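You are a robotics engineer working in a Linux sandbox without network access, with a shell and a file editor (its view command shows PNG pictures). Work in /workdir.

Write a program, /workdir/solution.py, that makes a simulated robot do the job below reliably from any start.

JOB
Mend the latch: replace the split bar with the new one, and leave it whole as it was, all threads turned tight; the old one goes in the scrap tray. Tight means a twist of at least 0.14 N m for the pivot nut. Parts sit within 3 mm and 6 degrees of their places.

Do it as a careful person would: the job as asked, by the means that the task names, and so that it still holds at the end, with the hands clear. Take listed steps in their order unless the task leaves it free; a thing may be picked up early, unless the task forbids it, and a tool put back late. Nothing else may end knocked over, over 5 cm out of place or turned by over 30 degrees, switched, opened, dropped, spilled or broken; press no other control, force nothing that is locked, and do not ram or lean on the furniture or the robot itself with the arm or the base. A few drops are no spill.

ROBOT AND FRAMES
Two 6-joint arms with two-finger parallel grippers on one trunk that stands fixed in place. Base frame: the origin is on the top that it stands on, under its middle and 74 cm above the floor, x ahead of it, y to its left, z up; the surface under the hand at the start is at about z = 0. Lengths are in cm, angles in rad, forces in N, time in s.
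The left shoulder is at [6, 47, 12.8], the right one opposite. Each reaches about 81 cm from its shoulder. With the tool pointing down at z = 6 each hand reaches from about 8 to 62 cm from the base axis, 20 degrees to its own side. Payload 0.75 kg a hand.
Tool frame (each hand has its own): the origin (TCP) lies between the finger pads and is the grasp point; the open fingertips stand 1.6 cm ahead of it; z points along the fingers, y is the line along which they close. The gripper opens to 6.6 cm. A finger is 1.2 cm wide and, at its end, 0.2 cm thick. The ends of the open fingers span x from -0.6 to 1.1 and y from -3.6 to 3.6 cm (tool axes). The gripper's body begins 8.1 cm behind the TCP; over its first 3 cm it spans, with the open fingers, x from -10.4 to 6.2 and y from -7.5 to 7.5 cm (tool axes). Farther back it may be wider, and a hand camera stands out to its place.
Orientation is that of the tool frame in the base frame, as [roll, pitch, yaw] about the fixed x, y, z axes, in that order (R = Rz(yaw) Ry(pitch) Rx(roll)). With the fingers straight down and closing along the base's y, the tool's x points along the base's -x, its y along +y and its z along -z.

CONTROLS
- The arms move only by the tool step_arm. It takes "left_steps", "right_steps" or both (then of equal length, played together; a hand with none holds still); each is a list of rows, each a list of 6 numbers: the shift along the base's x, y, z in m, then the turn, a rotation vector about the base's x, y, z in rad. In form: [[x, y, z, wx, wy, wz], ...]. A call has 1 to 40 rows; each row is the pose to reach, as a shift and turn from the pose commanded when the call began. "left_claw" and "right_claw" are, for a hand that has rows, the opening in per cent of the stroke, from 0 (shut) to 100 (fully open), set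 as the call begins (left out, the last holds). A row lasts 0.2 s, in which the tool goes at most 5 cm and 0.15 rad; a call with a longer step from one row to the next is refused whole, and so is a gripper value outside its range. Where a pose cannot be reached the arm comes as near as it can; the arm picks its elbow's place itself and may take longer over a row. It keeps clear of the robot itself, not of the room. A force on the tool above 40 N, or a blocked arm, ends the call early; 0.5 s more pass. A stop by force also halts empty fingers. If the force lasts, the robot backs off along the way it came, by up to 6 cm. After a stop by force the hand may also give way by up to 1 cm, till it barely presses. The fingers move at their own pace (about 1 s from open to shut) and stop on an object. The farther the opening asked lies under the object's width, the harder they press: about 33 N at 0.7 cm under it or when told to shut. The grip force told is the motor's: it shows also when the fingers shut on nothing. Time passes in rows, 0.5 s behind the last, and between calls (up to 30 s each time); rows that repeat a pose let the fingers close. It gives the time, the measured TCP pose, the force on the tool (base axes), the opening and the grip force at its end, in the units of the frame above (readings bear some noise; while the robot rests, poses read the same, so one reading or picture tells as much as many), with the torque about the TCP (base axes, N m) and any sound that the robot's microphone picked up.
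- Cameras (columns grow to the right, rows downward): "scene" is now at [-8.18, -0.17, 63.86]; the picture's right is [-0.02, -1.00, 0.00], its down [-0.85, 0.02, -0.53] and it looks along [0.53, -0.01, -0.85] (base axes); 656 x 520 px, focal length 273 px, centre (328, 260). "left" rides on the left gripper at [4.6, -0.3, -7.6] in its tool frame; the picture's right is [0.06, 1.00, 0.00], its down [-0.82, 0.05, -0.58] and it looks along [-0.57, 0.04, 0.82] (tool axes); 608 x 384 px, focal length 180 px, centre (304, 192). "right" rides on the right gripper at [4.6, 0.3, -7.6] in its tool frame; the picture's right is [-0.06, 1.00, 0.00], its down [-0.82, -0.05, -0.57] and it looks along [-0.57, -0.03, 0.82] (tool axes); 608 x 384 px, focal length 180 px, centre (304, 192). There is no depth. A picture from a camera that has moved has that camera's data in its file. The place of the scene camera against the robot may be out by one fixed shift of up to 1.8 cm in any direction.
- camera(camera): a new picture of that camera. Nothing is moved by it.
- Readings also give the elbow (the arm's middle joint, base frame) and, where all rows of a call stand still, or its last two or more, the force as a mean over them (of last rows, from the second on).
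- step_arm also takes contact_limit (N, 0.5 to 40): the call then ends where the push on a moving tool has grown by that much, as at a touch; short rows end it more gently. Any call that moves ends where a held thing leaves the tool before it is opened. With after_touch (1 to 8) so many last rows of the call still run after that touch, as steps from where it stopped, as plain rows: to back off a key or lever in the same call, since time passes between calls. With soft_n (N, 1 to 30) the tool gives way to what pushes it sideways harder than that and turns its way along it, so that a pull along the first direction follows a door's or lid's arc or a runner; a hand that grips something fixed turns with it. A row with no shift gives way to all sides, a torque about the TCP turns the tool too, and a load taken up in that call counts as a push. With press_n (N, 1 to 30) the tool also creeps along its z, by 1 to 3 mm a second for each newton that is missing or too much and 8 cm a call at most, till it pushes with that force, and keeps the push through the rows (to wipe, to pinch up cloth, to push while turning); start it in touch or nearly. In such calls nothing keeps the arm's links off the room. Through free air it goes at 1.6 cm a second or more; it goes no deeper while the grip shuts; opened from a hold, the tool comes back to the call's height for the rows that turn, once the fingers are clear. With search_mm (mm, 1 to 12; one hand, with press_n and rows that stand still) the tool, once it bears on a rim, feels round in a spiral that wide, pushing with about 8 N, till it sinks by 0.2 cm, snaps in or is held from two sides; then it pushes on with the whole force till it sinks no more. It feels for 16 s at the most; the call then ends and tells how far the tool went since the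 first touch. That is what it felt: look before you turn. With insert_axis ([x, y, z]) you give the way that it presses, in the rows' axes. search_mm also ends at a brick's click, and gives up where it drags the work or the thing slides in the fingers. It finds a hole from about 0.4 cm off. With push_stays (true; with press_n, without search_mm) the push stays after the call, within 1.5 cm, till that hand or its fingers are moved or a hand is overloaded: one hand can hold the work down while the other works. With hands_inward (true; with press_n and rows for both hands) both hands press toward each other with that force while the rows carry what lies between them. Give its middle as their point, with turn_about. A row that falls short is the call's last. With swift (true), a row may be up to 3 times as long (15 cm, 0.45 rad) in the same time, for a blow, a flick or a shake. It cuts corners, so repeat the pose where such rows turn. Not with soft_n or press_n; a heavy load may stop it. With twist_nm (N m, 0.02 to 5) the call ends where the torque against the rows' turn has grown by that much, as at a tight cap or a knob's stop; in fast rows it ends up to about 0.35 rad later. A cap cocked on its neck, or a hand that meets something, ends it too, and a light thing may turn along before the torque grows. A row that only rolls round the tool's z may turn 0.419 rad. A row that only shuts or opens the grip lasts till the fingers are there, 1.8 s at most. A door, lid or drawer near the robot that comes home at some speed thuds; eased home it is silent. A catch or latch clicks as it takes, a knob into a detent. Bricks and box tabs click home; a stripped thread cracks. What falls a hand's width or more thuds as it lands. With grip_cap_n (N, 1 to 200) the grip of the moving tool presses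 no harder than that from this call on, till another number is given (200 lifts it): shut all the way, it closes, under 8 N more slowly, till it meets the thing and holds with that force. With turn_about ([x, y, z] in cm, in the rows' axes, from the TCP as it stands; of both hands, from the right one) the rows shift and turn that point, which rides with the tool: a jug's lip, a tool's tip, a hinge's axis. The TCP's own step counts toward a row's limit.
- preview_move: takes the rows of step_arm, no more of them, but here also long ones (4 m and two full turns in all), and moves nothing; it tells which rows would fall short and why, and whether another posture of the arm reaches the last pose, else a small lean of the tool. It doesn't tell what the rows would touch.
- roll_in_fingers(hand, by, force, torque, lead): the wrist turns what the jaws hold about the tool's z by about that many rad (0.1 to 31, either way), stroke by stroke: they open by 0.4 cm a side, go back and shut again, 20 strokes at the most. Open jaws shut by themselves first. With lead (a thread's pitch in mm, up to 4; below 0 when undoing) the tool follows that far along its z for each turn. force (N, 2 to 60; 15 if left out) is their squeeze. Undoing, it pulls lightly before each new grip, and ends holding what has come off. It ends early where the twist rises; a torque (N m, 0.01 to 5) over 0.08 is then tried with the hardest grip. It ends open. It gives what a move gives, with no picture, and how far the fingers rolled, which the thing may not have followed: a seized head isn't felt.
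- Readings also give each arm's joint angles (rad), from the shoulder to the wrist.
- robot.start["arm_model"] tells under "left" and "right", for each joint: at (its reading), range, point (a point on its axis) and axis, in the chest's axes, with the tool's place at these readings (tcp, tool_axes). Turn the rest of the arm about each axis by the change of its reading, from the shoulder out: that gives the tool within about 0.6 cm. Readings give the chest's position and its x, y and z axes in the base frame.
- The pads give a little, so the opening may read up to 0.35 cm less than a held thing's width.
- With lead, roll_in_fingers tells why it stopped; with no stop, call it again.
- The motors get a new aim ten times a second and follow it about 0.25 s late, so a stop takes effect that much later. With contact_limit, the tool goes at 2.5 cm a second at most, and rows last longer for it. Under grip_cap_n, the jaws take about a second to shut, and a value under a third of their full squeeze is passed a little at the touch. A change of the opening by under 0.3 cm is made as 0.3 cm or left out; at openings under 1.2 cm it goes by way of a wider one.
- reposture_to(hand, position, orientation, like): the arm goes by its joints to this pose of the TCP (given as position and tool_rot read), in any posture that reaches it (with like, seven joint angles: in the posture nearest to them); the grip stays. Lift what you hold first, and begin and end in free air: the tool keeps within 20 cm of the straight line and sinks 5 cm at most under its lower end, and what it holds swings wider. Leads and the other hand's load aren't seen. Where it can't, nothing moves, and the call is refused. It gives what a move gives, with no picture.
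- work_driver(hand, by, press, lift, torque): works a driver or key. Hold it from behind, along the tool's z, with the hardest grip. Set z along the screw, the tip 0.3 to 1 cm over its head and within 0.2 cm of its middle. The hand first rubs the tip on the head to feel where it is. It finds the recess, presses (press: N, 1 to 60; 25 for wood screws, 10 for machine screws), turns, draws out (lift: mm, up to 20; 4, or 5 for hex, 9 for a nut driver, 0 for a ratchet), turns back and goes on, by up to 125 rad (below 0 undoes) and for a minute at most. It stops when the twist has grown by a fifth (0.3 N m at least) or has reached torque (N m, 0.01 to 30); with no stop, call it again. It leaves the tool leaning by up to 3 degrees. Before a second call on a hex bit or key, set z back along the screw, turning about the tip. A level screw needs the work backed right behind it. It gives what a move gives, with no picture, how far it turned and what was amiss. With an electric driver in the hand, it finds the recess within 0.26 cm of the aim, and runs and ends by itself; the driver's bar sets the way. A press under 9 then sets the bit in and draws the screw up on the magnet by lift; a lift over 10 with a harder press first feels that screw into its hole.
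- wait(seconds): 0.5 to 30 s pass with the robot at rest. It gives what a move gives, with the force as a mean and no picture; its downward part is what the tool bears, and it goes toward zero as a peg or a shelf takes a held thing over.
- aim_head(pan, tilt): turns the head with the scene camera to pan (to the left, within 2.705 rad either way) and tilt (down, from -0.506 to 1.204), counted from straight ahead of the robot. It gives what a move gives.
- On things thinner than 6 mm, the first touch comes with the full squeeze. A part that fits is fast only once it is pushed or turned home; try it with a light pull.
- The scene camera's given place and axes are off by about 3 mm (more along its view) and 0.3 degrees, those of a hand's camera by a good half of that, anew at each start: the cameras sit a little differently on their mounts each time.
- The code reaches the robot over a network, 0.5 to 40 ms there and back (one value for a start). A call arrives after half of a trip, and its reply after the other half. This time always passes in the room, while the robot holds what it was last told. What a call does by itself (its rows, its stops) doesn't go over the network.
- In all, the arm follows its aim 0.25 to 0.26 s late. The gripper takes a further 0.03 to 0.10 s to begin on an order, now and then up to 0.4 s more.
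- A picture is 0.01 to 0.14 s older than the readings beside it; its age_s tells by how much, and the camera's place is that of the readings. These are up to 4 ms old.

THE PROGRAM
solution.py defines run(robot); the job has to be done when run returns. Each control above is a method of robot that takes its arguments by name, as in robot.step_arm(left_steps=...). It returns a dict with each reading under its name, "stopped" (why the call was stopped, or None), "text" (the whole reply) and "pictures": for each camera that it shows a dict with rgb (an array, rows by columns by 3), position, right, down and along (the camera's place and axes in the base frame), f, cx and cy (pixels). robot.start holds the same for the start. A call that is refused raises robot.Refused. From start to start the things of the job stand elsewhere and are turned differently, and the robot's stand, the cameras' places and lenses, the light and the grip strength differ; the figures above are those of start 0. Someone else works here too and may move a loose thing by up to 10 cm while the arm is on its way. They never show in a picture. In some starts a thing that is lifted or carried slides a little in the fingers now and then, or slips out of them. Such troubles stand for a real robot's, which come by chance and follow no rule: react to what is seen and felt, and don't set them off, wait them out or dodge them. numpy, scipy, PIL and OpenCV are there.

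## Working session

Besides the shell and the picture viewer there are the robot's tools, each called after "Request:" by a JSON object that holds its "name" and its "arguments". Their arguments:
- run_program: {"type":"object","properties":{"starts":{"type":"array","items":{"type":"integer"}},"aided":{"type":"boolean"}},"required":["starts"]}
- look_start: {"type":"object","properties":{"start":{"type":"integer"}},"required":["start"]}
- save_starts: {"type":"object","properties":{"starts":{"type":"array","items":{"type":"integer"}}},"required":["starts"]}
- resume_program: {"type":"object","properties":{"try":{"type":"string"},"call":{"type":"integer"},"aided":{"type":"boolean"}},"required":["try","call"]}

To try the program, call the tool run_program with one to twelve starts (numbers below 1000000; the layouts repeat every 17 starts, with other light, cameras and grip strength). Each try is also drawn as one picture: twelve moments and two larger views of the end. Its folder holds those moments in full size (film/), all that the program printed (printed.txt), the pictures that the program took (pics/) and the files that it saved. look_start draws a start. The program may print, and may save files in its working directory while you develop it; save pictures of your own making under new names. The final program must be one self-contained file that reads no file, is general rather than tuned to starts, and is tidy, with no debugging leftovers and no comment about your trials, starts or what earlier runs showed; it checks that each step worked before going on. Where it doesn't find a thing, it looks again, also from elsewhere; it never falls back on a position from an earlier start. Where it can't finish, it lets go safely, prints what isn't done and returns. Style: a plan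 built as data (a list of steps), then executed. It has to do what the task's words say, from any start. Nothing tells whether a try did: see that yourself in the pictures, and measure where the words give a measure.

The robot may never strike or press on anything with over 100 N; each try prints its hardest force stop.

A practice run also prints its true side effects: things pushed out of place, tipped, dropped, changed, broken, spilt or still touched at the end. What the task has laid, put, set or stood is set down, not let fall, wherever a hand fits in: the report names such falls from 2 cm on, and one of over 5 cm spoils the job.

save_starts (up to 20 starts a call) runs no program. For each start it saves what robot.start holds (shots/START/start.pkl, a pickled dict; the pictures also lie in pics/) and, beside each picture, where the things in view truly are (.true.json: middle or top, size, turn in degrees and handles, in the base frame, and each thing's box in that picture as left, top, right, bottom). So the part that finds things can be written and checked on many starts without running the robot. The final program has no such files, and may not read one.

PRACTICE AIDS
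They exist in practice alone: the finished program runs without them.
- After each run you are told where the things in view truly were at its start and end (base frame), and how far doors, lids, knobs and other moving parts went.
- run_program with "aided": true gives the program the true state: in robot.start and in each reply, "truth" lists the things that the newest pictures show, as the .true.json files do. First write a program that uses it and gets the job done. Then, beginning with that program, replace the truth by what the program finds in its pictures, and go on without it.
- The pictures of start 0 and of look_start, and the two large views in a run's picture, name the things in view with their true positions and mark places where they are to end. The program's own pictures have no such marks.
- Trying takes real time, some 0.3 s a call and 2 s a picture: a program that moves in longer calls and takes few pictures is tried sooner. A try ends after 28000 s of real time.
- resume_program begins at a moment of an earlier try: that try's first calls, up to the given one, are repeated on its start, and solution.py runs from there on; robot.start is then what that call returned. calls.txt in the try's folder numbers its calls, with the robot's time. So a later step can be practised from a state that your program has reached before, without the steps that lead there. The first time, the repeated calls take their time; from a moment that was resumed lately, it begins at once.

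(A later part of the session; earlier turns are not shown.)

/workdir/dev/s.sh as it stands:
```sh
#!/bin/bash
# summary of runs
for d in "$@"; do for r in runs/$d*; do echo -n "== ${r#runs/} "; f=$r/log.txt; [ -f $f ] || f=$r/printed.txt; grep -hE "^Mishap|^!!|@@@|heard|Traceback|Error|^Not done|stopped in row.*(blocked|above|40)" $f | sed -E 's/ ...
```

```bash
cd /workdir && dev/s.sh 028; T=1 dev/l.py 028_start24 140 225 "new bar,staple" 260
```

```text
== 028_start12 [0 #8] [1 #96] #103 pop' [2 #113] [3 #157] [4 #196] M: staple does not go on M: staple does not go on #310 snap' [5 #314] [6 #336] [7 #362] [8 #422] [9 #430] 
== 028_start13 [0 #8] [1 #87] #94 pop' [2 #104] [3 #152] M: new bar slipped out of the left hand M: new bar does not go on M: new bar is caught M: new bar does not go on [4 #301] #332 snap' [5 #336] [6 #353] [7 #382] [8 #443] [9 #449] 
== 028_start14 [0 #8] [1 #90] M: fingers met something on their way to the staple #105 pop' [2 #113] [3 #155] [4 #196] #249 snap' [5 #253] [6 #269] [7 #296] [8 #349] [9 #355] 
== 028_start15 [0 #8] [1 #90] #98 pop' [2 #107] [3 #154] !! new bar went [18.9 12.7  2. ] -> [19.7 19.2  2. ] tilt 0 M: new bar has moved [4 #196] #229 snap' [5 #233] [6 #248] [7 #276] [8 #341] [9 #347] 
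== 028_start16 [0 #15] [1 #101] #108 pop' [2 #118] [3 #140] [4 #187] #219 snap' [5 #223] [6 #240] [7 #277] [8 #340] [9 #346] 
== 028_start18 [0 #8] [1 #92] #101 pop' [2 #110] [3 #147] [4 #188] #235 snap' [5 #239] [6 #252] [7 #278] [8 #330] [9 #336] 
== 028_start20 [0 #8] [1 #96] #105 pop' [2 #114] [3 #137] M: new bar could not be brought to its place M: new bar does not go on [4 #296] #331 snap' [5 #335] [6 #351] [7 #383] [8 #444] [9 #450] 
== 028_start24 [0 #8] [1 #89] #97 pop' [2 #105] M: old bar has moved [3 #143] M: new bar has moved M: new bar slipped out of the left hand #174 pop' M: new bar does not go on !! staple went [32.3  5.1  3.6] -> [28.1  4.9  1.2] tilt 90 [4 #272] M: staple has moved M: staple is not where it was M: staple is not where it was M: staple has moved M: fingers met something on their way to the staple M: fingers met something on their way to the staple M: staple is not where it was M: staple is not where it was [5 FAILED #380] Not done press the staple back on 
== 028_start28 [0 #8] [1 #87] #93 pop' [2 #103] [3 #144] [4 #186] #216 snap' [5 #220] [6 #235] [7 #261] [8 #312] [9 #318] 
== 028_start6 [0 #8] [1 #94] #101 pop' [2 #110] [3 #136] [4 #177] #208 snap' [5 #212] [6 #225] [7 #258] [8 #329] [9 #335] 
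== 028_start8 [0 #8] [1 #89] #97 pop' [2 #106] M: fingers met something on their way to the old bar M: old bar is not where it was [3 #158] [4 #199] #234 snap' [5 #238] [6 #251] [7 #280] [8 #327] [9 #334] 
== 028_start9 [0 #8] [1 #90] #99 pop' [2 #107] [3 #145] [4 #201] !! staple went [32.1  5.   3.6] -> [33.8  7.5  3.6] tilt 0 M: staple is not where it was #241 snap' [5 #245] [6 #259] [7 #289] [8 #350] [9 #356] 
#140 r t260 10x[-0.1 0.01 -4.15 0 0.01 0.01] {'contact_limit': 8} p [32.55,-21.98,2.37] r [3.114,-0.05,3.058] F [0.0,-0.1,-0.2] T [0.18,-0.08,0.06] w 2.72 ["stopped in row 9 : the force on the tool changed by as much as was asked
#141 r t261 1x[0 0 0 0 0 0.] {claw: 65.15} p [32.48,-21.95,2.38] r [3.114,-0.056,3.059] F [-0.1,-0.7,-1.4] T [0.05,-0.05,0.05] w 4.32
#142 r t262 4x[0.26 0.16 5.58 0.01 -0.01 -0.01] p [32.61,-21.94,7.23] r [3.116,-0.052,3.056] F [0.2,-0.8,-3.9] T [0.1,-0.02,0.03] w 4.32
#143 camera right new bar[21.7,11.1,2.0] y92.0 t0 staple[32.3,5.1,3.6] y180.0 t0
   fit69 board sup 0.73 ext 108 at [36.96 17.18 0.28] yaw 0.5 tilt 0.5
   fit70 board sup 0.74 ext 108 at [36.68 17.18 0.29] yaw 1.1 tilt 0.6
   fit71 old bar sup 0.91 ext 112 at [36.14 -22.63 0.49] yaw -90.0 tilt 0.1
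@@@ step 3 lay the split bar in the scrap tray OK calls 143 real 291 s
#144 r t267 9x[-8.26 -13.56 17.53 0.02 -0.01 0.] p [24.76,-35.01,25.41] r [3.084,-0.035,3.056] F [0.0,0.8,-0.6] T [-0.01,-0.07,-0.08] w 4.32
#145 l t271 16x[-3.01 -24.72 -18.23 -0.08 0 -1.54] {claw: 65.15} p [19.59,12.66,10.2] r [-3.068,-0.004,1.667] F [-0.2,-0.3,3.0] T [0.08,0.04,0.07] w 4.35
#146 camera left new bar[21.7,11.1,2.0] y92.0 t0 staple[32.3,5.1,3.6] y180.0 t0
   fit72 board sup 0.66 ext 80 at [37.75 17.08 -0.21] yaw -0.4 tilt 1.5
   fit73 board sup 0.70 ext 80 at [37.98 17.01 -0.45] yaw -0.3 tilt 1.6
   fit74 new bar sup 0.46 ext 85 at [22.67 11.09 -0.03] yaw -177.0 tilt 0.1
   fit75 new bar sup 0.96 ext 143 at [23.05 10.25 -2.47] yaw -176.9 tilt 5.9
Mishap: the new bar has moved
#147 l t273 3x[0.15 -0.2 4.69 -0.02 -0.01 0.01] p [19.5,12.8,13.72] r [-3.068,-0.009,1.661] F [-0.2,-0.1,-3.9] T [-0.13,-0.01,-0.05] w 4.35
#148 l t279 27x[2.84 -11.33 -0.76 0.09 0.08 2.81] {claw: 65.15} p [22.48,1.46,13.53] r [3.128,-0.009,-1.805] F [-3.6,8.1,-1.5] T [0.0,0.04,-0.04] w 4.35
#149 l t281 6x[0.26 -1.16 -6.2 0.04 0 0.34] {claw: 65.15} p [22.87,0.01,7.57] r [3.14,0.012,-1.468] F [2.0,-1.1,1.8] T [0.05,0.07,-0.09] w 4.35
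#150 camera left new bar[21.7,11.1,2.0] y92.0 t0 staple[32.3,5.1,3.6] y180.0 t0
   fit76 board sup 0.43 ext 74 at [36.81 18.06 -0.1] yaw 0.8 tilt 1.8
   fit77 board sup 0.46 ext 82 at [36.55 18.23 0.96] yaw 1.1 tilt 4.7
   fit78 new bar sup 0.81 ext 95 at [22.71 9.62 -2.9] yaw -177.0 tilt 0.3
   fit79 new bar sup 0.82 ext 96 at [22.72 9.58 -3.01] yaw -177.0 tilt 1.2
#151 l t283 2x[0.19 -0.26 -2.59 -0.03 0.11 -0.] p [22.84,-0.19,5.02] r [3.037,0.001,-1.463] F [0.2,-0.4,2.4] T [0.07,-0.04,0.06] w 4.35
#152 l t284 2x[-0.51 -0.69 1.46 -0.03 -0.01 -0.02] p [22.5,-0.27,5.03] r [3.03,0.0,-1.473] F [-0.5,2.5,-3.1] T [-0.06,-0.09,0.07] w 4.35
#153 l t285 2x[0.13 -0.16 0.36 -0.01 -0.01 0.01] p [22.51,-0.46,5.17] r [3.037,-0.005,-1.475] F [1.5,-1.1,-2.3] T [0.07,0.08,-0.06] w 4.35
#154 camera left new bar[21.7,11.1,2.0] y92.0 t0 staple[32.3,5.1,3.6] y180.0 t0
   fit80 board sup 0.58 ext 41 at [37.49 16.67 -0.85] yaw -1.2 tilt 1.5
   fit81 board sup 0.72 ext 93 at [38.42 16.76 -3.27] yaw -0.1 tilt 4.3
   fit82 new bar sup 0.85 ext 102 at [22.5 9.61 -3.06] yaw -176.9 tilt 0.5
#155 l t289 3x[-0.17 0.61 -4.94 0.02 0.01 -0.] {'contact_limit': 12} p [22.49,-0.43,2.09] r [3.041,-0.016,-1.475] F [0.3,-1.3,2.4] T [0.09,-0.02,-0.03] w 4.35
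#156 l t290 1x[0 0 0 0 0 0.] {claw: 0.0} p [22.43,-0.38,1.95] r [3.038,-0.012,-1.473] F [-0.4,4.5,3.3] T [-0.18,-0.11,0.0] w 2.75
#157 l t295 18x[0.24 -0.44 11.46 -0.03 -0.01 0.01] {'contact_limit': 20} p [22.48,-0.78,11.61] r [3.035,-0.009,-1.478] F [0.8,0.7,-4.5] T [-0.16,0.03,-0.09] w 2.75
#158 camera left new bar[22.0,10.7,11.6] y93.0 t4 staple[32.3,5.1,3.6] y180.0 t0
   fit83 board sup 0.41 ext 107 at [36.96 17.9 0.1] yaw 0.8 tilt 0.6
   fit84 board sup 0.63 ext 141 at [38.59 16.67 -1.51] yaw -0.4 tilt 1.9
   fit85 new bar sup 0.80 ext 98 at [21.12 9.55 7.98] yaw -176.3 tilt 1.5
   fit86 new bar sup 0.82 ext 99 at [21.12 9.58 7.93] yaw -176.3 tilt 1.6
#159 l t303 28x[11.79 18.7 -1.27 -0.23 -0.14 -2.88] p [33.87,17.97,11.9] r [-3.042,-0.025,1.922] F [-7.5,4.2,-2.3] T [-0.01,0.01,0.1] w 2.75
#160 l t305 3x[4.04 0.04 -1.05 -0.04 -0.03 -0.22] p [38.02,17.8,10.77] r [-3.058,0.033,1.695] F [0.2,-0.2,0.5] T [0.06,0.0,0.02] w 0.0 ['stopped in row 3 : the held thing left the tool
Mishap: the new bar slipped out of the left hand
#161 l t306 1x[0 0 0 0 0 0.] {claw: 65.15} p [38.02,17.8,10.77] r [-3.058,0.033,1.695] F [1.8,-1.1,0.4] T [0.09,0.05,0.01] w 4.35
#162 l t308 2x[-0.02 0.09 2.77 -0.01 -0.02 0.01] p [37.91,17.96,12.72] r [-3.056,0.026,1.7] F [-0.3,-0.5,-4.9] T [-0.09,-0.06,-0.09] w 4.35
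#163 l t310 8x[-1.22 -9.48 8.07 0.05 0.05 0.56] {claw: 100.0} p [37.04,8.53,21.69] r [-3.062,-0.024,2.262] F [-6.4,9.2,-4.9] T [-0.07,-0.04,-0.08] w 6.6
#164 camera left new bar[37.6,6.4,5.5] y-82.0 t11 staple[32.3,5.1,3.6] y180.0 t0
   fit88 new bar sup 0.38 ext 5 at [37.73 4.35 -0.09] yaw -167.8 tilt 0.3
   fit89 new bar sup 0.69 ext 128 at [36.77 5.55 4.64] yaw -172.3 tilt 2.6
   fit90 new bar sup 0.26 ext 4 at [37.69 5.46 -0.06] yaw 11.7 tilt 0.5
   fit91 new bar sup 0.72 ext 131 at [36.77 5.52 4.66] yaw 7.8 tilt 2.6
   fit92 new bar sup 0.39 ext 7 at [37.1 9.72 0.04] yaw -173.7 tilt 0.2
   fit93 new bar sup 0.71 ext 119 at [36.27 9.21 4.6] yaw -171.6 tilt 6.6
   fit94 new bar sup 0.31 ext 6 at [36.92 10.54 0.03] yaw 6.0 tilt 0.3
   fit95 new bar sup 0.58 ext 113 at [36.13 10.13 4.68] yaw 8.4 tilt 6.1
   fit96 new bar sup 0.19 ext 6 at [38.75 -3.35 -0.02] yaw -168.1 tilt 0.0
   fit97 new bar sup 0.52 ext 83 at [37.66 -0.43 4.2] yaw -172.3 tilt 6.2
   fit98 new bar sup 0.23 ext 7 at [39.02 -3.5 -0.] yaw 14.0 tilt 0.1
   fit99 new bar sup 0.51 ext 81 at [37.65 -0.37 4.15] yaw 7.8 tilt 6.5
#165 l t319 11x[-12.13 28.58 3.4 0.06 -0.01 0.93] p [24.86,36.8,25.63] r [-3.121,-0.022,-3.093] F [3.3,-2.5,2.5] T [-0.07,-0.06,-0.01] w 6.6
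#166 aim_head t320 {'pan': 0.0,'tilt': 1.0} p [24.81,-35.04,25.69] r [3.077,-0.028,3.056] F [0.2,0.6,-0.3] T [0.01,-0.01,-0.05] w 4.32
#167 camera scene new bar[37.6,6.4,5.5] y-82.0 t11 staple[32.3,5.1,3.6] y180.0 t0
   fit100 new bar sup 0.96 ext 8 at [39.27 5.84 -0.] yaw 6.0 tilt 0.0
   fit101 new bar sup 0.72 ext 48 at [36.21 5.48 4.78] yaw 5.0 tilt 0.0
   fit102 new bar sup 0.27 ext 2 at [38.97 6.2 -0.01] yaw -174.0 tilt 0.0
   fit103 new bar sup 0.61 ext 44 at [36.22 5.47 4.78] yaw -175.0 tilt 0.0
   fit104 new bar sup 0.20 ext 3 at [39.65 1.44 -0.01] yaw -174.0 tilt 0.0
   fit105 new bar sup 0.49 ext 36 at [37.29 1.21 3.92] yaw -179.1 tilt 6.7
   fit106 new bar sup 0.20 ext 4 at [39.82 -0.03 -0.01] yaw 6.0 tilt 0.0
   fit107 new bar sup 0.46 ext 33 at [37.31 0.02 4.05] yaw 1.1 tilt 6.7
   fit108 new bar sup 0.11 ext 2 at [38.29 13.47 -0.02] yaw -174.0 tilt 0.0
   fit109 new bar sup 0.46 ext 36 at [36.38 11.25 3.94] yaw -169.7 tilt 7.9
   fit110 new bar sup 0.10 ext 2 at [38.46 13.6 -0.01] yaw 6.0 tilt 0.0
   fit111 new bar sup 0.42 ext 33 at [36.2 12.29 4.08] yaw 10.0 tilt 7.9
#168 l t330 16x[11.6 -19.29 -13.11 -0.03 -0.03 -1.5] {claw: 65.15} p [36.19,17.98,12.0] r [-3.098,0.006,1.708] F [-5.2,4.8,-0.7] T [0.02,0.1,0.08] w 4.28
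#169 camera left new bar[37.6,6.4,5.5] y-82.0 t11 staple[32.3,5.1,3.6] y180.0 t0
   fit113 new bar sup 0.70 ext 78 at [37.02 5.69 4.81] yaw 8.1 tilt 0.2
   fit114 new bar sup 0.84 ext 90 at [37.05 5.77 4.54] yaw 8.2 tilt 2.7
   fit115 new bar sup 0.59 ext 11 at [36.75 1.63 0.05] yaw 6.0 tilt 0.2
   fit116 new bar sup 0.81 ext 85 at [37.04 5.78 4.55] yaw 8.3 tilt 2.5
   fit117 new bar sup 0.39 ext 5 at [36.55 4.58 -0.71] yaw -174.1 tilt 0.4
   fit118 new bar sup 0.77 ext 81 at [37.03 5.78 4.55] yaw -171.7 tilt 2.4
   fit119 new bar sup 0.43 ext 9 at [36.04 6.71 0.5] yaw -174.0 tilt 0.3
   fit120 new bar sup 0.45 ext 64 at [36.16 11.86 4.56] yaw -171.7 tilt 5.9
   fit121 new bar sup 0.21 ext 4 at [35.84 9.15 -0.08] yaw 6.1 tilt 0.2
   fit122 new bar sup 0.56 ext 74 at [36.74 7.85 4.37] yaw 8.3 tilt 4.7
   fit123 new bar sup 0.00 ext 0 at [14.9 7.75 0.] yaw 102.0 tilt 0.0
   fit124 new bar sup 0.02 ext 1 at [15.67 8.52 1.37] yaw 102.1 tilt 3.6
   fit125 new bar sup 0.00 ext 0 at [14.9 7.75 0.] yaw -78.0 tilt 0.0
   fit126 new bar sup 0.03 ext 1 at [15.47 8.48 1.48] yaw -77.9 tilt 3.1
#170 l t336 2x[-0.48 0.14 -2.58 0.01 -0.02 0.07] p [36.02,17.8,10.04] r [-3.119,0.007,1.765] F [2.0,0.5,3.4] T [0.02,0.11,-0.1] w 4.28
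#171 camera left new bar[37.6,6.4,5.5] y-82.0 t11 staple[32.3,5.1,3.6] y180.0 t0
   fit128 new bar sup 0.66 ext 76 at [36.95 5.65 4.69] yaw 7.7 tilt 0.0
   fit129 new bar sup 0.82 ext 95 at [37.04 5.69 4.06] yaw 8.0 tilt 3.1
#172 l t339 3x[-0.22 0.05 -4.04 0.05 -0.02 0.] {'contact_limit': 12} p [35.85,17.85,5.98] r [3.136,-0.037,1.773] F [0.8,-0.8,2.8] T [0.04,0.1,-0.06] w 4.28
#173 l t340 1x[0 0 0 0 0 0.] {claw: 0.0} p [36.55,18.05,5.97] r [3.117,-0.028,1.775] F [5.1,1.0,1.6] T [-0.18,-0.1,-0.07] w 2.75
#174 l t343 5x[0.25 -0.32 3.52 -0.02 -0.02 -0.] {'contact_limit': 20} p [35.62,17.94,7.95] r [-3.141,-0.047,1.771] F [0.5,-0.3,-4.7] T [0.06,-0.03,-0.02] w 2.75 ['heard: pop']
#175 camera left new bar[37.3,6.4,6.7] y-82.0 t9 staple[32.3,5.1,3.6] y180.0 t0
   fit131 new bar sup 0.84 ext 87 at [36.6 5.84 4.67] yaw 7.9 tilt 9.2
   fit132 new bar sup 0.86 ext 88 at [36.6 5.83 4.65] yaw 8.0 tilt 9.1
#176 l t345 3x[-0.38 0.57 0.1 -0.15 -0.01 0.] {'contact_limit': 20} p [35.39,18.08,8.52] r [-3.129,0.113,1.77] F [5.1,-5.1,-2.6] T [0.27,0.1,0.04] w 2.75
#177 l t347 4x[2.62 -0.53 -0.51 0.01 0.01 -0.04] p [37.75,17.76,8.32] r [-3.126,0.115,1.73] F [-5.9,3.6,-1.8] T [0.16,0.02,0.06] w 2.75
#178 camera left new bar[38.9,6.0,6.8] y-84.0 t10 staple[32.3,5.1,3.6] y180.0 t0
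   fit134 new bar sup 0.86 ext 79 at [38.19 5.55 4.65] yaw 5.7 tilt 11.0
#179 l t348 3x[-0.17 0.47 -0.46 -0.2 -0.04 0.] p [37.79,17.94,7.44] r [-3.127,0.307,1.738] F [5.9,-5.0,-1.4] T [0.19,0.1,-0.02] w 2.75
#180 camera left new bar[39.0,6.1,8.1] y-84.0 t1 staple[32.3,5.1,3.6] y180.0 t0
   fit136 new bar sup 0.86 ext 81 at [38.34 5.18 6.] yaw 6.0 tilt 0.6
#181 l t352 9x[-0.37 -0.14 -1.74 0.02 0.03 -0.01] p [37.78,18.05,6.71] r [-3.119,0.307,1.735] F [1.2,-0.6,1.8] T [0.16,0.08,0.02] w 2.75
#182 l t354 9x[0.07 -0.21 -0.07 0 0 0.] p [37.78,17.83,6.67] r [-3.121,0.302,1.737] F [1.2,0.0,2.3] T [0.17,0.07,0.02] w 2.75
#183 l t355 2x[0 0 -0.25 0 0 0.] p [37.75,17.86,6.42] r [-3.119,0.302,1.735] F [1.1,-1.3,2.6] T [0.16,0.07,0.0] w 2.75
#184 l t356 2x[0 0 -0.25 0 0 0.] p [37.71,17.87,6.2] r [-3.119,0.302,1.735] F [1.3,-1.4,2.2] T [0.21,0.13,0.03] w 2.75
#185 l t357 2x[0 0 -0.25 0 0 0.] p [37.78,17.83,5.88] r [-3.121,0.302,1.735] F [0.6,-0.7,2.2] T [0.18,0.04,-0.01] w 2.75
#186 l t358 2x[0 0 -0.25 0 0 0.] p [37.72,17.86,5.54] r [-3.117,0.298,1.737] F [-0.8,0.8,2.3] T [0.18,0.08,-0.02] w 2.75
#187 l t359 2x[0 0 -0.25 0 0 0.] p [37.73,17.88,5.38] r [-3.119,0.3,1.735] F [2.5,0.5,1.6] T [0.18,0.11,0.02] w 2.75
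#188 l t360 2x[0 0 -0.25 0 0 0.] p [37.77,17.84,5.16] r [-3.121,0.302,1.737] F [1.6,-0.3,1.7] T [0.21,0.07,0.03] w 2.75
#189 l t361 2x[0 0 -0.25 0 0 0.] p [37.77,17.8,5.05] r [-3.122,0.303,1.735] F [0.4,0.3,6.3] T [0.23,0.14,0.01] w 2.75
#190 l t362 2x[0 0 -0.25 0 0 0.] p [37.77,17.8,5.03] r [-3.123,0.306,1.733] F [-0.2,3.5,8.9] T [0.25,0.14,0.03] w 2.75
#191 camera left new bar[38.9,5.9,5.2] y-84.0 t2 staple[32.3,5.1,3.6] y180.0 t0
   fit139 new bar sup 0.91 ext 81 at [38.18 5.09 3.1] yaw 5.6 tilt 2.0
#192 l t364 2x[0.41 0.25 0.95 -0.05 -0.01 0.01] p [37.82,17.83,5.03] r [-3.112,0.339,1.74] F [3.2,-2.4,1.8] T [0.2,0.12,0.0] w 2.75
#193 l t365 2x[0 0 -0.25 0 0 0.] p [37.83,17.84,5.0] r [-3.113,0.341,1.74] F [2.3,-1.2,5.0] T [0.24,0.14,0.0] w 2.75
#194 l t366 2x[0 0 -0.25 0 0 0.] p [37.84,17.84,4.98] r [-3.115,0.345,1.74] F [1.0,-0.9,7.0] T [0.22,0.16,0.04] w 2.75
#195 camera left new bar[39.0,5.9,4.9] y-84.0 t3 staple[32.3,5.1,3.6] y180.0 t0
   fit142 new bar sup 0.93 ext 74 at [38.28 5.11 2.88] yaw 5.9 tilt 2.9
#196 l t368 2x[0 0.09 0 -0.05 0 -0.] p [37.9,17.9,4.96] r [-3.11,0.396,1.74] F [2.6,-1.7,6.3] T [0.23,0.18,-0.02] w 2.75
#197 l t368 2x[0 0 -0.25 0 0 0.] p [37.9,17.9,4.95] r [-3.11,0.398,1.74] F [0.4,0.6,8.1] T [0.17,0.19,-0.05] w 2.75
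#198 l t370 2x[0 0 -0.25 0 0 0.] p [37.9,17.91,4.95] r [-3.112,0.401,1.74] F [-1.9,2.7,13.7] T [0.17,0.25,-0.02] w 2.75
#199 camera left new bar[39.0,5.9,4.9] y-84.0 t3 staple[32.3,5.1,3.6] y180.0 t0
   fit145 new bar sup 0.93 ext 70 at [38.3 5.1 2.84] yaw 5.9 tilt 3.1
#200 l t371 2x[0.04 0.15 -0.01 -0.05 -0.01 0.] p [37.93,17.95,4.92] r [-3.11,0.455,1.742] F [-1.5,2.1,12.9] T [0.2,0.24,-0.09] w 2.75
#201 l t372 2x[0 0 -0.25 0 0 0.] p [37.93,17.95,4.92] r [-3.108,0.457,1.742] F [-3.8,4.1,15.3] T [0.17,0.29,-0.05] w 2.75
#202 l t373 2x[0 0 -0.25 0 0 0.] p [37.93,17.95,4.91] r [-3.11,0.461,1.742] F [-4.7,5.6,18.2] T [0.16,0.3,-0.04] w 2.75
#203 camera left new bar[39.0,5.9,4.9] y-84.0 t3 staple[32.3,5.1,3.6] y180.0 t0
   fit147 new bar sup 0.67 ext 53 at [38.31 4.97 3.42] yaw 5.8 tilt 0.5
   fit148 new bar sup 0.67 ext 53 at [38.3 4.98 3.43] yaw 5.8 tilt 0.5
#204 l t376 8x[-0.02 0.1 -0.05 0.01 0 -0.01] p [37.9,17.95,4.86] r [-3.129,0.459,1.717] F [-4.0,4.5,15.4] T [0.16,0.23,-0.2] w 2.75
#205 camera left new bar[38.8,5.9,4.9] y-85.0 t3 staple[32.3,5.1,3.6] y180.0 t0
   fit150 new bar sup 0.91 ext 66 at [38.14 5.02 2.84] yaw 5.0 tilt 3.3
#206 l t378 2x[0.28 0.34 0 -0.06 0.01 0.03] p [37.95,18.01,4.85] r [-3.097,0.513,1.757] F [-4.3,2.9,16.9] T [0.09,0.26,-0.12] w 2.75
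#207 l t379 2x[0 0 -0.25 0 0 0.] p [37.95,18.01,4.84] r [-3.096,0.515,1.759] F [-6.6,4.2,19.2] T [0.12,0.25,-0.11] w 2.75
#208 l t380 2x[0 0 -0.25 0 0 0.] p [37.95,18.0,4.82] r [-3.096,0.518,1.759] F [-7.1,6.8,21.4] T [0.06,0.33,-0.13] w 2.75
#209 camera left new bar[39.1,5.9,4.9] y-84.0 t3 staple[32.3,5.1,3.6] y180.0 t0
   fit152 new bar sup 0.91 ext 66 at [38.38 5.06 2.84] yaw 6.2 tilt 3.1
#210 l t381 2x[-0.02 0.08 -0.01 -0.05 -0.02 -0.01] p [37.99,17.92,4.45] r [-3.104,0.565,1.751] F [-2.9,0.6,14.5] T [-0.01,0.17,-0.08] w 2.75
#211 l t382 2x[0 0 -0.25 0 0 0.] p [37.97,17.92,4.36] r [-3.103,0.567,1.749] F [-4.1,1.5,14.7] T [-0.01,0.19,-0.1] w 2.75
#212 l t383 2x[0 0 -0.25 0 0 0.] p [38.01,17.89,4.2] r [-3.103,0.569,1.749] F [-6.2,4.4,19.0] T [-0.03,0.22,-0.09] w 2.69
#213 l t384 2x[0 0 -0.25 0 0 0.] p [38.02,17.88,4.17] r [-3.103,0.572,1.748] F [-7.1,5.6,20.8] T [0.04,0.19,-0.09] w 2.69
#214 camera left new bar[39.0,5.9,4.9] y-84.0 t3 staple[32.3,5.1,3.6] y180.0 t0
   fit155 new bar sup 0.75 ext 53 at [38.42 4.61 2.71] yaw 5.6 tilt 2.6
   fit156 new bar sup 0.85 ext 57 at [38.39 5.08 2.74] yaw 6.2 tilt 3.5
#215 l t386 2x[-0.01 0.05 -0.02 -0.04 0 0.01] p [38.04,17.94,4.17] r [-3.102,0.62,1.752] F [-6.6,4.3,20.2] T [0.12,0.35,-0.16] w 2.69
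Mishap: the new bar does not go on
#216 l t389 8x[0.46 -0.31 5.07 -0.02 -0.03 -0.] {'contact_limit': 20} p [38.07,18.53,6.48] r [-3.094,0.597,1.761] F [-0.3,-0.3,-4.3] T [0.0,-0.08,0.04] w 2.69
#217 camera left new bar[39.2,6.5,6.1] y-84.0 t8 staple[32.3,5.1,3.6] y180.0 t0
   fit158 new bar sup 0.76 ext 44 at [38.59 5.36 3.97] yaw 6.2 tilt 8.0
   fit159 new bar sup 0.88 ext 47 at [38.56 5.66 4.02] yaw 6.7 tilt 8.5
#218 l t391 3x[-0.19 0.64 0.85 -0.13 -0.02 0.01] {'contact_limit': 20} p [38.41,18.9,7.86] r [-3.098,0.731,1.773] F [6.6,-2.9,-1.8] T [0.06,0.05,-0.03] w 2.69
#219 l t395 11x[-14.49 2.5 -0.19 -0.01 0 -0.11] p [24.26,21.77,8.4] r [-3.108,0.749,1.665] F [5.0,-2.8,-1.1] T [0.0,0.1,0.0] w 2.69
!! staple went [32.3 5.1 3.6] -> [28.1 4.9 1.2] tilt 90
#220 camera left new bar[24.4,9.7,6.2] y-88.0 t18 staple[28.1,4.9,1.2] y-2.0 t90
   fit160 board sup 0.66 ext 110 at [37.12 17.14 -0.09] yaw -0.0 tilt 0.2
   fit161 board sup 0.66 ext 111 at [37.15 17.11 -0.11] yaw 0.0 tilt 0.4
   fit162 new bar sup 0.43 ext 25 at [23.66 8.15 6.59] yaw 1.3 tilt 8.2
   fit163 new bar sup 0.42 ext 24 at [23.55 8.43 7.13] yaw 1.2 tilt 6.3
#221 l t397 3x[-0.43 -0.22 -4.78 0.01 0.01 -0.02] p [23.68,21.46,4.02] r [-3.105,0.744,1.641] F [-0.9,-0.6,0.9] T [-0.03,-0.08,0.13] w 2.69
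#222 l t398 2x[0.74 -0.38 -0.09 -0.01 -0.01 0.01] p [24.03,21.19,3.5] r [-3.103,0.742,1.651] F [-3.2,2.4,0.9] T [0.01,0.06,-0.06] w 2.69
#223 l t400 9x[-0.47 0.44 -4.17 0.01 0.02 -0.01] {'contact_limit': 8} p [23.99,21.16,1.91] r [-3.091,0.742,1.653] F [0.3,-1.1,-1.2] T [-0.16,-0.08,0.03] w 2.69 ["stopped in row 6 : the force on the tool changed by as much as was asked
#224 l t401 6x[-0.29 0.5 -2.64 0.01 0.01 0.] {'contact_limit': 8} p [24.0,21.17,1.91] r [-3.091,0.749,1.658] F [1.2,-1.6,0.6] T [-0.1,-0.11,0.03] w 2.69 ["stopped in row 2 : the force on the tool changed by as much as was asked
#225 l t402 6x[-0.37 0.22 -2.66 0.01 0.02 -0.] {'contact_limit': 10} p [24.08,21.12,1.89] r [-3.093,0.756,1.66] F [1.2,-1.1,-0.6] T [-0.17,0.04,-0.12] w 2.69 ["stopped in row 2 : the force on the tool changed by as much as was asked
```

```bash
cd /workdir && cat dev/show.py; python3 dev/show.py 028_start24 73 75 77 79 81 84; T=1 dev/l.py 028_start13 150 175 "new bar" 240; cat runs/028_start24/printed.txt | tail -20; ls runs/028_start24 | grep -v -E "^(fit|shot|state)"
```

```text
"""show.py run k [k...]: redo saved fits with the current source and draw them to v/a.png"""
import sys; sys.path.insert(0,'dev')
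from t9 import *
import os
if os.environ.get('PATCH'): exec(os.environ['PATCH']); M.update(MODELS)
def drawfit(pic, r, sc=1.5):
    im = cv2.resize(np.clip(pic.rgb[..., ::-1] - 6, 0, 255).astype('u1'), None, fx=sc, fy=sc, interpolation=cv2.INTER_CUBIC)
    if hasattr(r, 'debug'):
        o, px, dist, st, miss = r.debug
        for p, n, d, s, m in zip(px, o.normal, dist, st, miss):
            q = (p + n * (d - m) + .5) * sc - .5
            cv2.circle(im, tuple((q * 16).astype(int)), 18, (0, 255, 0) if s > .5 and abs(m) < 1.3 else ((0, 0, 255) if s <= .5 else (255, 0, 255)), -1, cv2.LINE_AA, 4)
    return im
if __name__=='__main__':
    ims=[]
    for k in sys.argv[2:]:
        pic,r,name=load(sys.argv[1],int(k)); im=drawfit(pic,r,1.3)
        cv2.putText(im,'%s %s sup %.2f ext %.0f'%(k,name,r.support,r.extent),(5,18),0,0.6,(0,255,255),1); ims.append(im)
    mont(ims,'v/a.png',2,1)
#150 r t260 1x[0 0 0 0 0 0.] {claw: 65.15} p [35.92,-22.47,1.98] r [-3.117,-0.017,-3.124] F [0.1,-0.5,-0.2] T [0.09,-0.03,0.04] w 4.32
#151 r t262 4x[0.17 0.21 5.61 0.01 -0.01 -0.] p [35.93,-22.41,6.89] r [-3.115,-0.021,-3.126] F [0.2,1.2,-3.3] T [-0.01,-0.06,-0.05] w 4.32
#152 camera right new bar[18.4,14.3,2.0] y51.0 t0
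   fit67 board sup 0.75 ext 112 at [36.99 17.31 0.47] yaw -0.3 tilt 0.8
   fit69 old bar sup 0.93 ext 107 at [36.08 -22.84 0.61] yaw -89.6 tilt 0.2
@@@ step 3 lay the split bar in the scrap tray OK calls 152 real 293 s
#153 r t265 10x[-11.44 -13.51 17.17 0 0 -0.] p [24.83,-35.21,25.1] r [-3.138,-0.005,-3.131] F [3.3,2.7,2.3] T [0.05,-0.02,-0.08] w 4.32
#154 l t269 14x[-13.92 -30.65 -18.57 0.01 0.06 0.87] {claw: 65.15} p [10.1,5.78,7.58] r [3.124,-0.037,-2.252] F [1.0,-1.1,3.4] T [0.01,-0.02,-0.06] w 4.33
#155 camera left new bar[18.4,14.3,2.0] y51.0 t0
   fit70 board sup 0.63 ext 24 at [37.36 16.69 0.3] yaw -1.4 tilt 0.7
   fit71 board sup 0.63 ext 24 at [37.88 17.21 -0.01] yaw -1.1 tilt 0.9
   fit72 new bar sup 0.82 ext 94 at [18.25 13.79 0.6] yaw 139.6 tilt 1.4
   fit73 new bar sup 0.81 ext 94 at [18.22 13.78 0.64] yaw 139.6 tilt 1.9
#156 l t270 2x[0.75 0.17 -1.71 -0.01 0.02 -0.01] p [10.51,5.91,5.87] r [3.119,-0.057,-2.264] F [0.0,-2.2,2.4] T [0.08,-0.04,0.04] w 4.33
#157 l t271 2x[-0.23 -0.49 1.36 -0.03 -0.01 0.] p [10.53,6.02,6.0] r [3.115,-0.051,-2.263] F [0.1,0.7,-3.6] T [-0.11,0.02,-0.03] w 4.33
#158 l t272 2x[-0.17 0.19 -0.04 0 0 -0.] p [10.44,5.71,6.42] r [3.128,-0.07,-2.26] F [1.2,-8.6,-0.9] T [0.07,0.0,-0.02] w 4.33
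#159 camera left new bar[18.4,14.3,2.0] y51.0 t0
   fit74 board sup 0.59 ext 19 at [37.36 16.65 0.29] yaw -1.6 tilt 1.1
   fit75 board sup 0.60 ext 19 at [37.33 16.6 0.29] yaw -1.6 tilt 1.2
   fit76 new bar sup 0.82 ext 101 at [18.31 13.77 0.62] yaw 139.9 tilt 1.5
   fit77 new bar sup 0.84 ext 102 at [18.31 13.78 0.62] yaw 139.9 tilt 1.5
#160 l t276 3x[0.55 0.24 -4.4 0.02 0 0.] {'contact_limit': 12} p [10.64,5.76,2.84] r [3.128,-0.061,-2.262] F [0.0,-1.5,2.7] T [0.1,0.01,0.1] w 4.33
#161 l t277 1x[0 0 0 0 0 0.] {claw: 0.0} p [10.65,5.77,2.82] r [3.128,-0.061,-2.264] F [-0.2,-1.7,5.1] T [0.04,0.17,-0.06] w 2.74
#162 l t281 12x[0.08 -0.54 7.35 -0.03 0 0.01] {'contact_limit': 20} p [10.7,5.85,8.69] r [3.124,-0.056,-2.266] F [0.5,-0.7,-4.9] T [-0.13,0.07,-0.07] w 2.74
#163 camera left new bar[18.4,14.4,5.0] y51.0 t13
   fit78 board sup 0.76 ext 49 at [37.56 17.26 0.12] yaw -0.8 tilt 0.9
   fit79 board sup 0.77 ext 52 at [37.85 17.18 0.] yaw -1.4 tilt 0.7
   fit80 new bar sup 0.65 ext 63 at [18.02 13.41 3.67] yaw 139.8 tilt 14.8
   fit81 new bar sup 0.85 ext 84 at [18.17 13.59 3.31] yaw 139.6 tilt 13.6
#164 l t283 3x[-0.69 -0.39 0.01 0.2 -0.16 -0.01] {'contact_limit': 20} p [10.31,5.37,9.78] r [3.136,0.173,-2.274] F [-0.4,8.9,-2.6] T [-0.18,0.11,-0.07] w 2.75
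#165 l t286 28x[26.72 12.94 -0.1 -0.05 -0.09 -2.32] p [12.5,10.44,9.99] r [-3.119,0.174,-3.026] F [-1.5,2.4,-0.5] T [-0.04,0.0,0.03] w 0.0 ['stopped in row 10 : the held thing left the tool
Mishap: the new bar slipped out of the left hand
#166 l t287 1x[0 0 0 0 0 0.] {claw: 65.15} p [12.49,10.41,9.99] r [-3.119,0.174,-3.026] F [-0.8,1.7,-0.5] T [-0.03,-0.04,0.06] w 4.32
#167 l t288 2x[-0.02 -0.35 1.44 -0.01 0 0.] p [12.46,10.24,10.86] r [-3.128,0.173,-3.021] F [0.3,1.2,-3.5] T [-0.08,-0.05,0.03] w 4.32
#168 l t292 15x[14.38 -3.21 8.58 0.08 0.14 -1.2] {claw: 100.0} p [26.74,6.81,19.75] r [-3.091,-0.004,2.07] F [-4.7,8.2,-3.1] T [-0.08,-0.05,0.14] w 6.6
#169 camera left new bar[16.8,17.7,2.0] y31.0 t0
   fit83 new bar sup 0.00 ext 0 at [6.8 -18.35 0.] yaw -54.0 tilt 0.0
   fit84 new bar sup 0.00 ext 0 at [6.8 -18.35 0.] yaw 126.0 tilt 0.0
   fit85 new bar sup 0.16 ext 12 at [46.73 -50.75 0.4] yaw -89.3 tilt 0.1
   fit86 new bar sup 0.16 ext 12 at [46.73 -50.74 0.39] yaw 90.7 tilt 0.1
   fit87 new bar sup 0.00 ext 0 at [12.2 -14.3 0.] yaw -48.0 tilt 0.0
   fit88 new bar sup 0.00 ext 0 at [12.2 -14.3 0.] yaw 132.0 tilt 0.0
#170 l t299 11x[-2.8 30.39 5.55 0.04 0.05 1.03] p [24.11,36.58,26.04] r [-3.098,-0.048,3.091] F [3.5,-3.6,2.5] T [-0.06,-0.05,0.07] w 6.6
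#171 aim_head t300 {'pan': 0.0,'tilt': 1.0} p [24.77,-35.33,25.03] r [-3.136,-0.007,-3.131] F [0.0,0.7,0.6] T [0.02,0.0,0.01] w 4.32
#172 camera scene new bar[16.8,17.7,2.0] y31.0 t0
   fit89 new bar sup 0.91 ext 64 at [16.11 17.14 0.] yaw 120.7 tilt 0.0
   fit90 new bar sup 0.80 ext 58 at [16.1 17.13 0.] yaw -59.2 tilt 0.0
#173 l t306 13x[-17.66 -24.18 -18.36 0.03 0.06 0.54] {claw: 65.15} p [6.52,12.62,7.66] r [3.138,-0.086,-2.648] F [1.2,-0.1,1.6] T [-0.07,-0.01,-0.08] w 4.3
#174 camera left new bar[16.8,17.7,2.0] y31.0 t0
   fit92 new bar sup 0.86 ext 100 at [15.8 17.56 0.58] yaw 123.2 tilt 0.1
#175 l t308 2x[0 0.11 -1.84 0.02 -0.01 0.05] p [6.58,12.72,5.84] r [3.129,-0.066,-2.6] F [1.4,-1.4,1.9] T [0.06,0.06,-0.05] w 4.3
#126 Mishap: the old bar has moved
#146 Mishap: the new bar has moved
#160 Mishap: the new bar slipped out of the left hand
#215 Mishap: the new bar does not go on
#220 !! staple went [32.3  5.1  3.6] -> [28.1  4.9  1.2] tilt 90
#274 Mishap: the staple has moved
#276 Mishap: the staple is not where it was
#302 Mishap: the staple is not where it was
#331 Mishap: the staple has moved
#340 Mishap: the fingers met something on their way to the staple
#349 Mishap: the fingers met something on their way to the staple
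#353 Mishap: the staple is not where it was
#380 Mishap: the staple is not where it was
#380 Not done press the staple back on
calls.txt
film
film.png
log.txt
pics
printed.txt
solution.py
```

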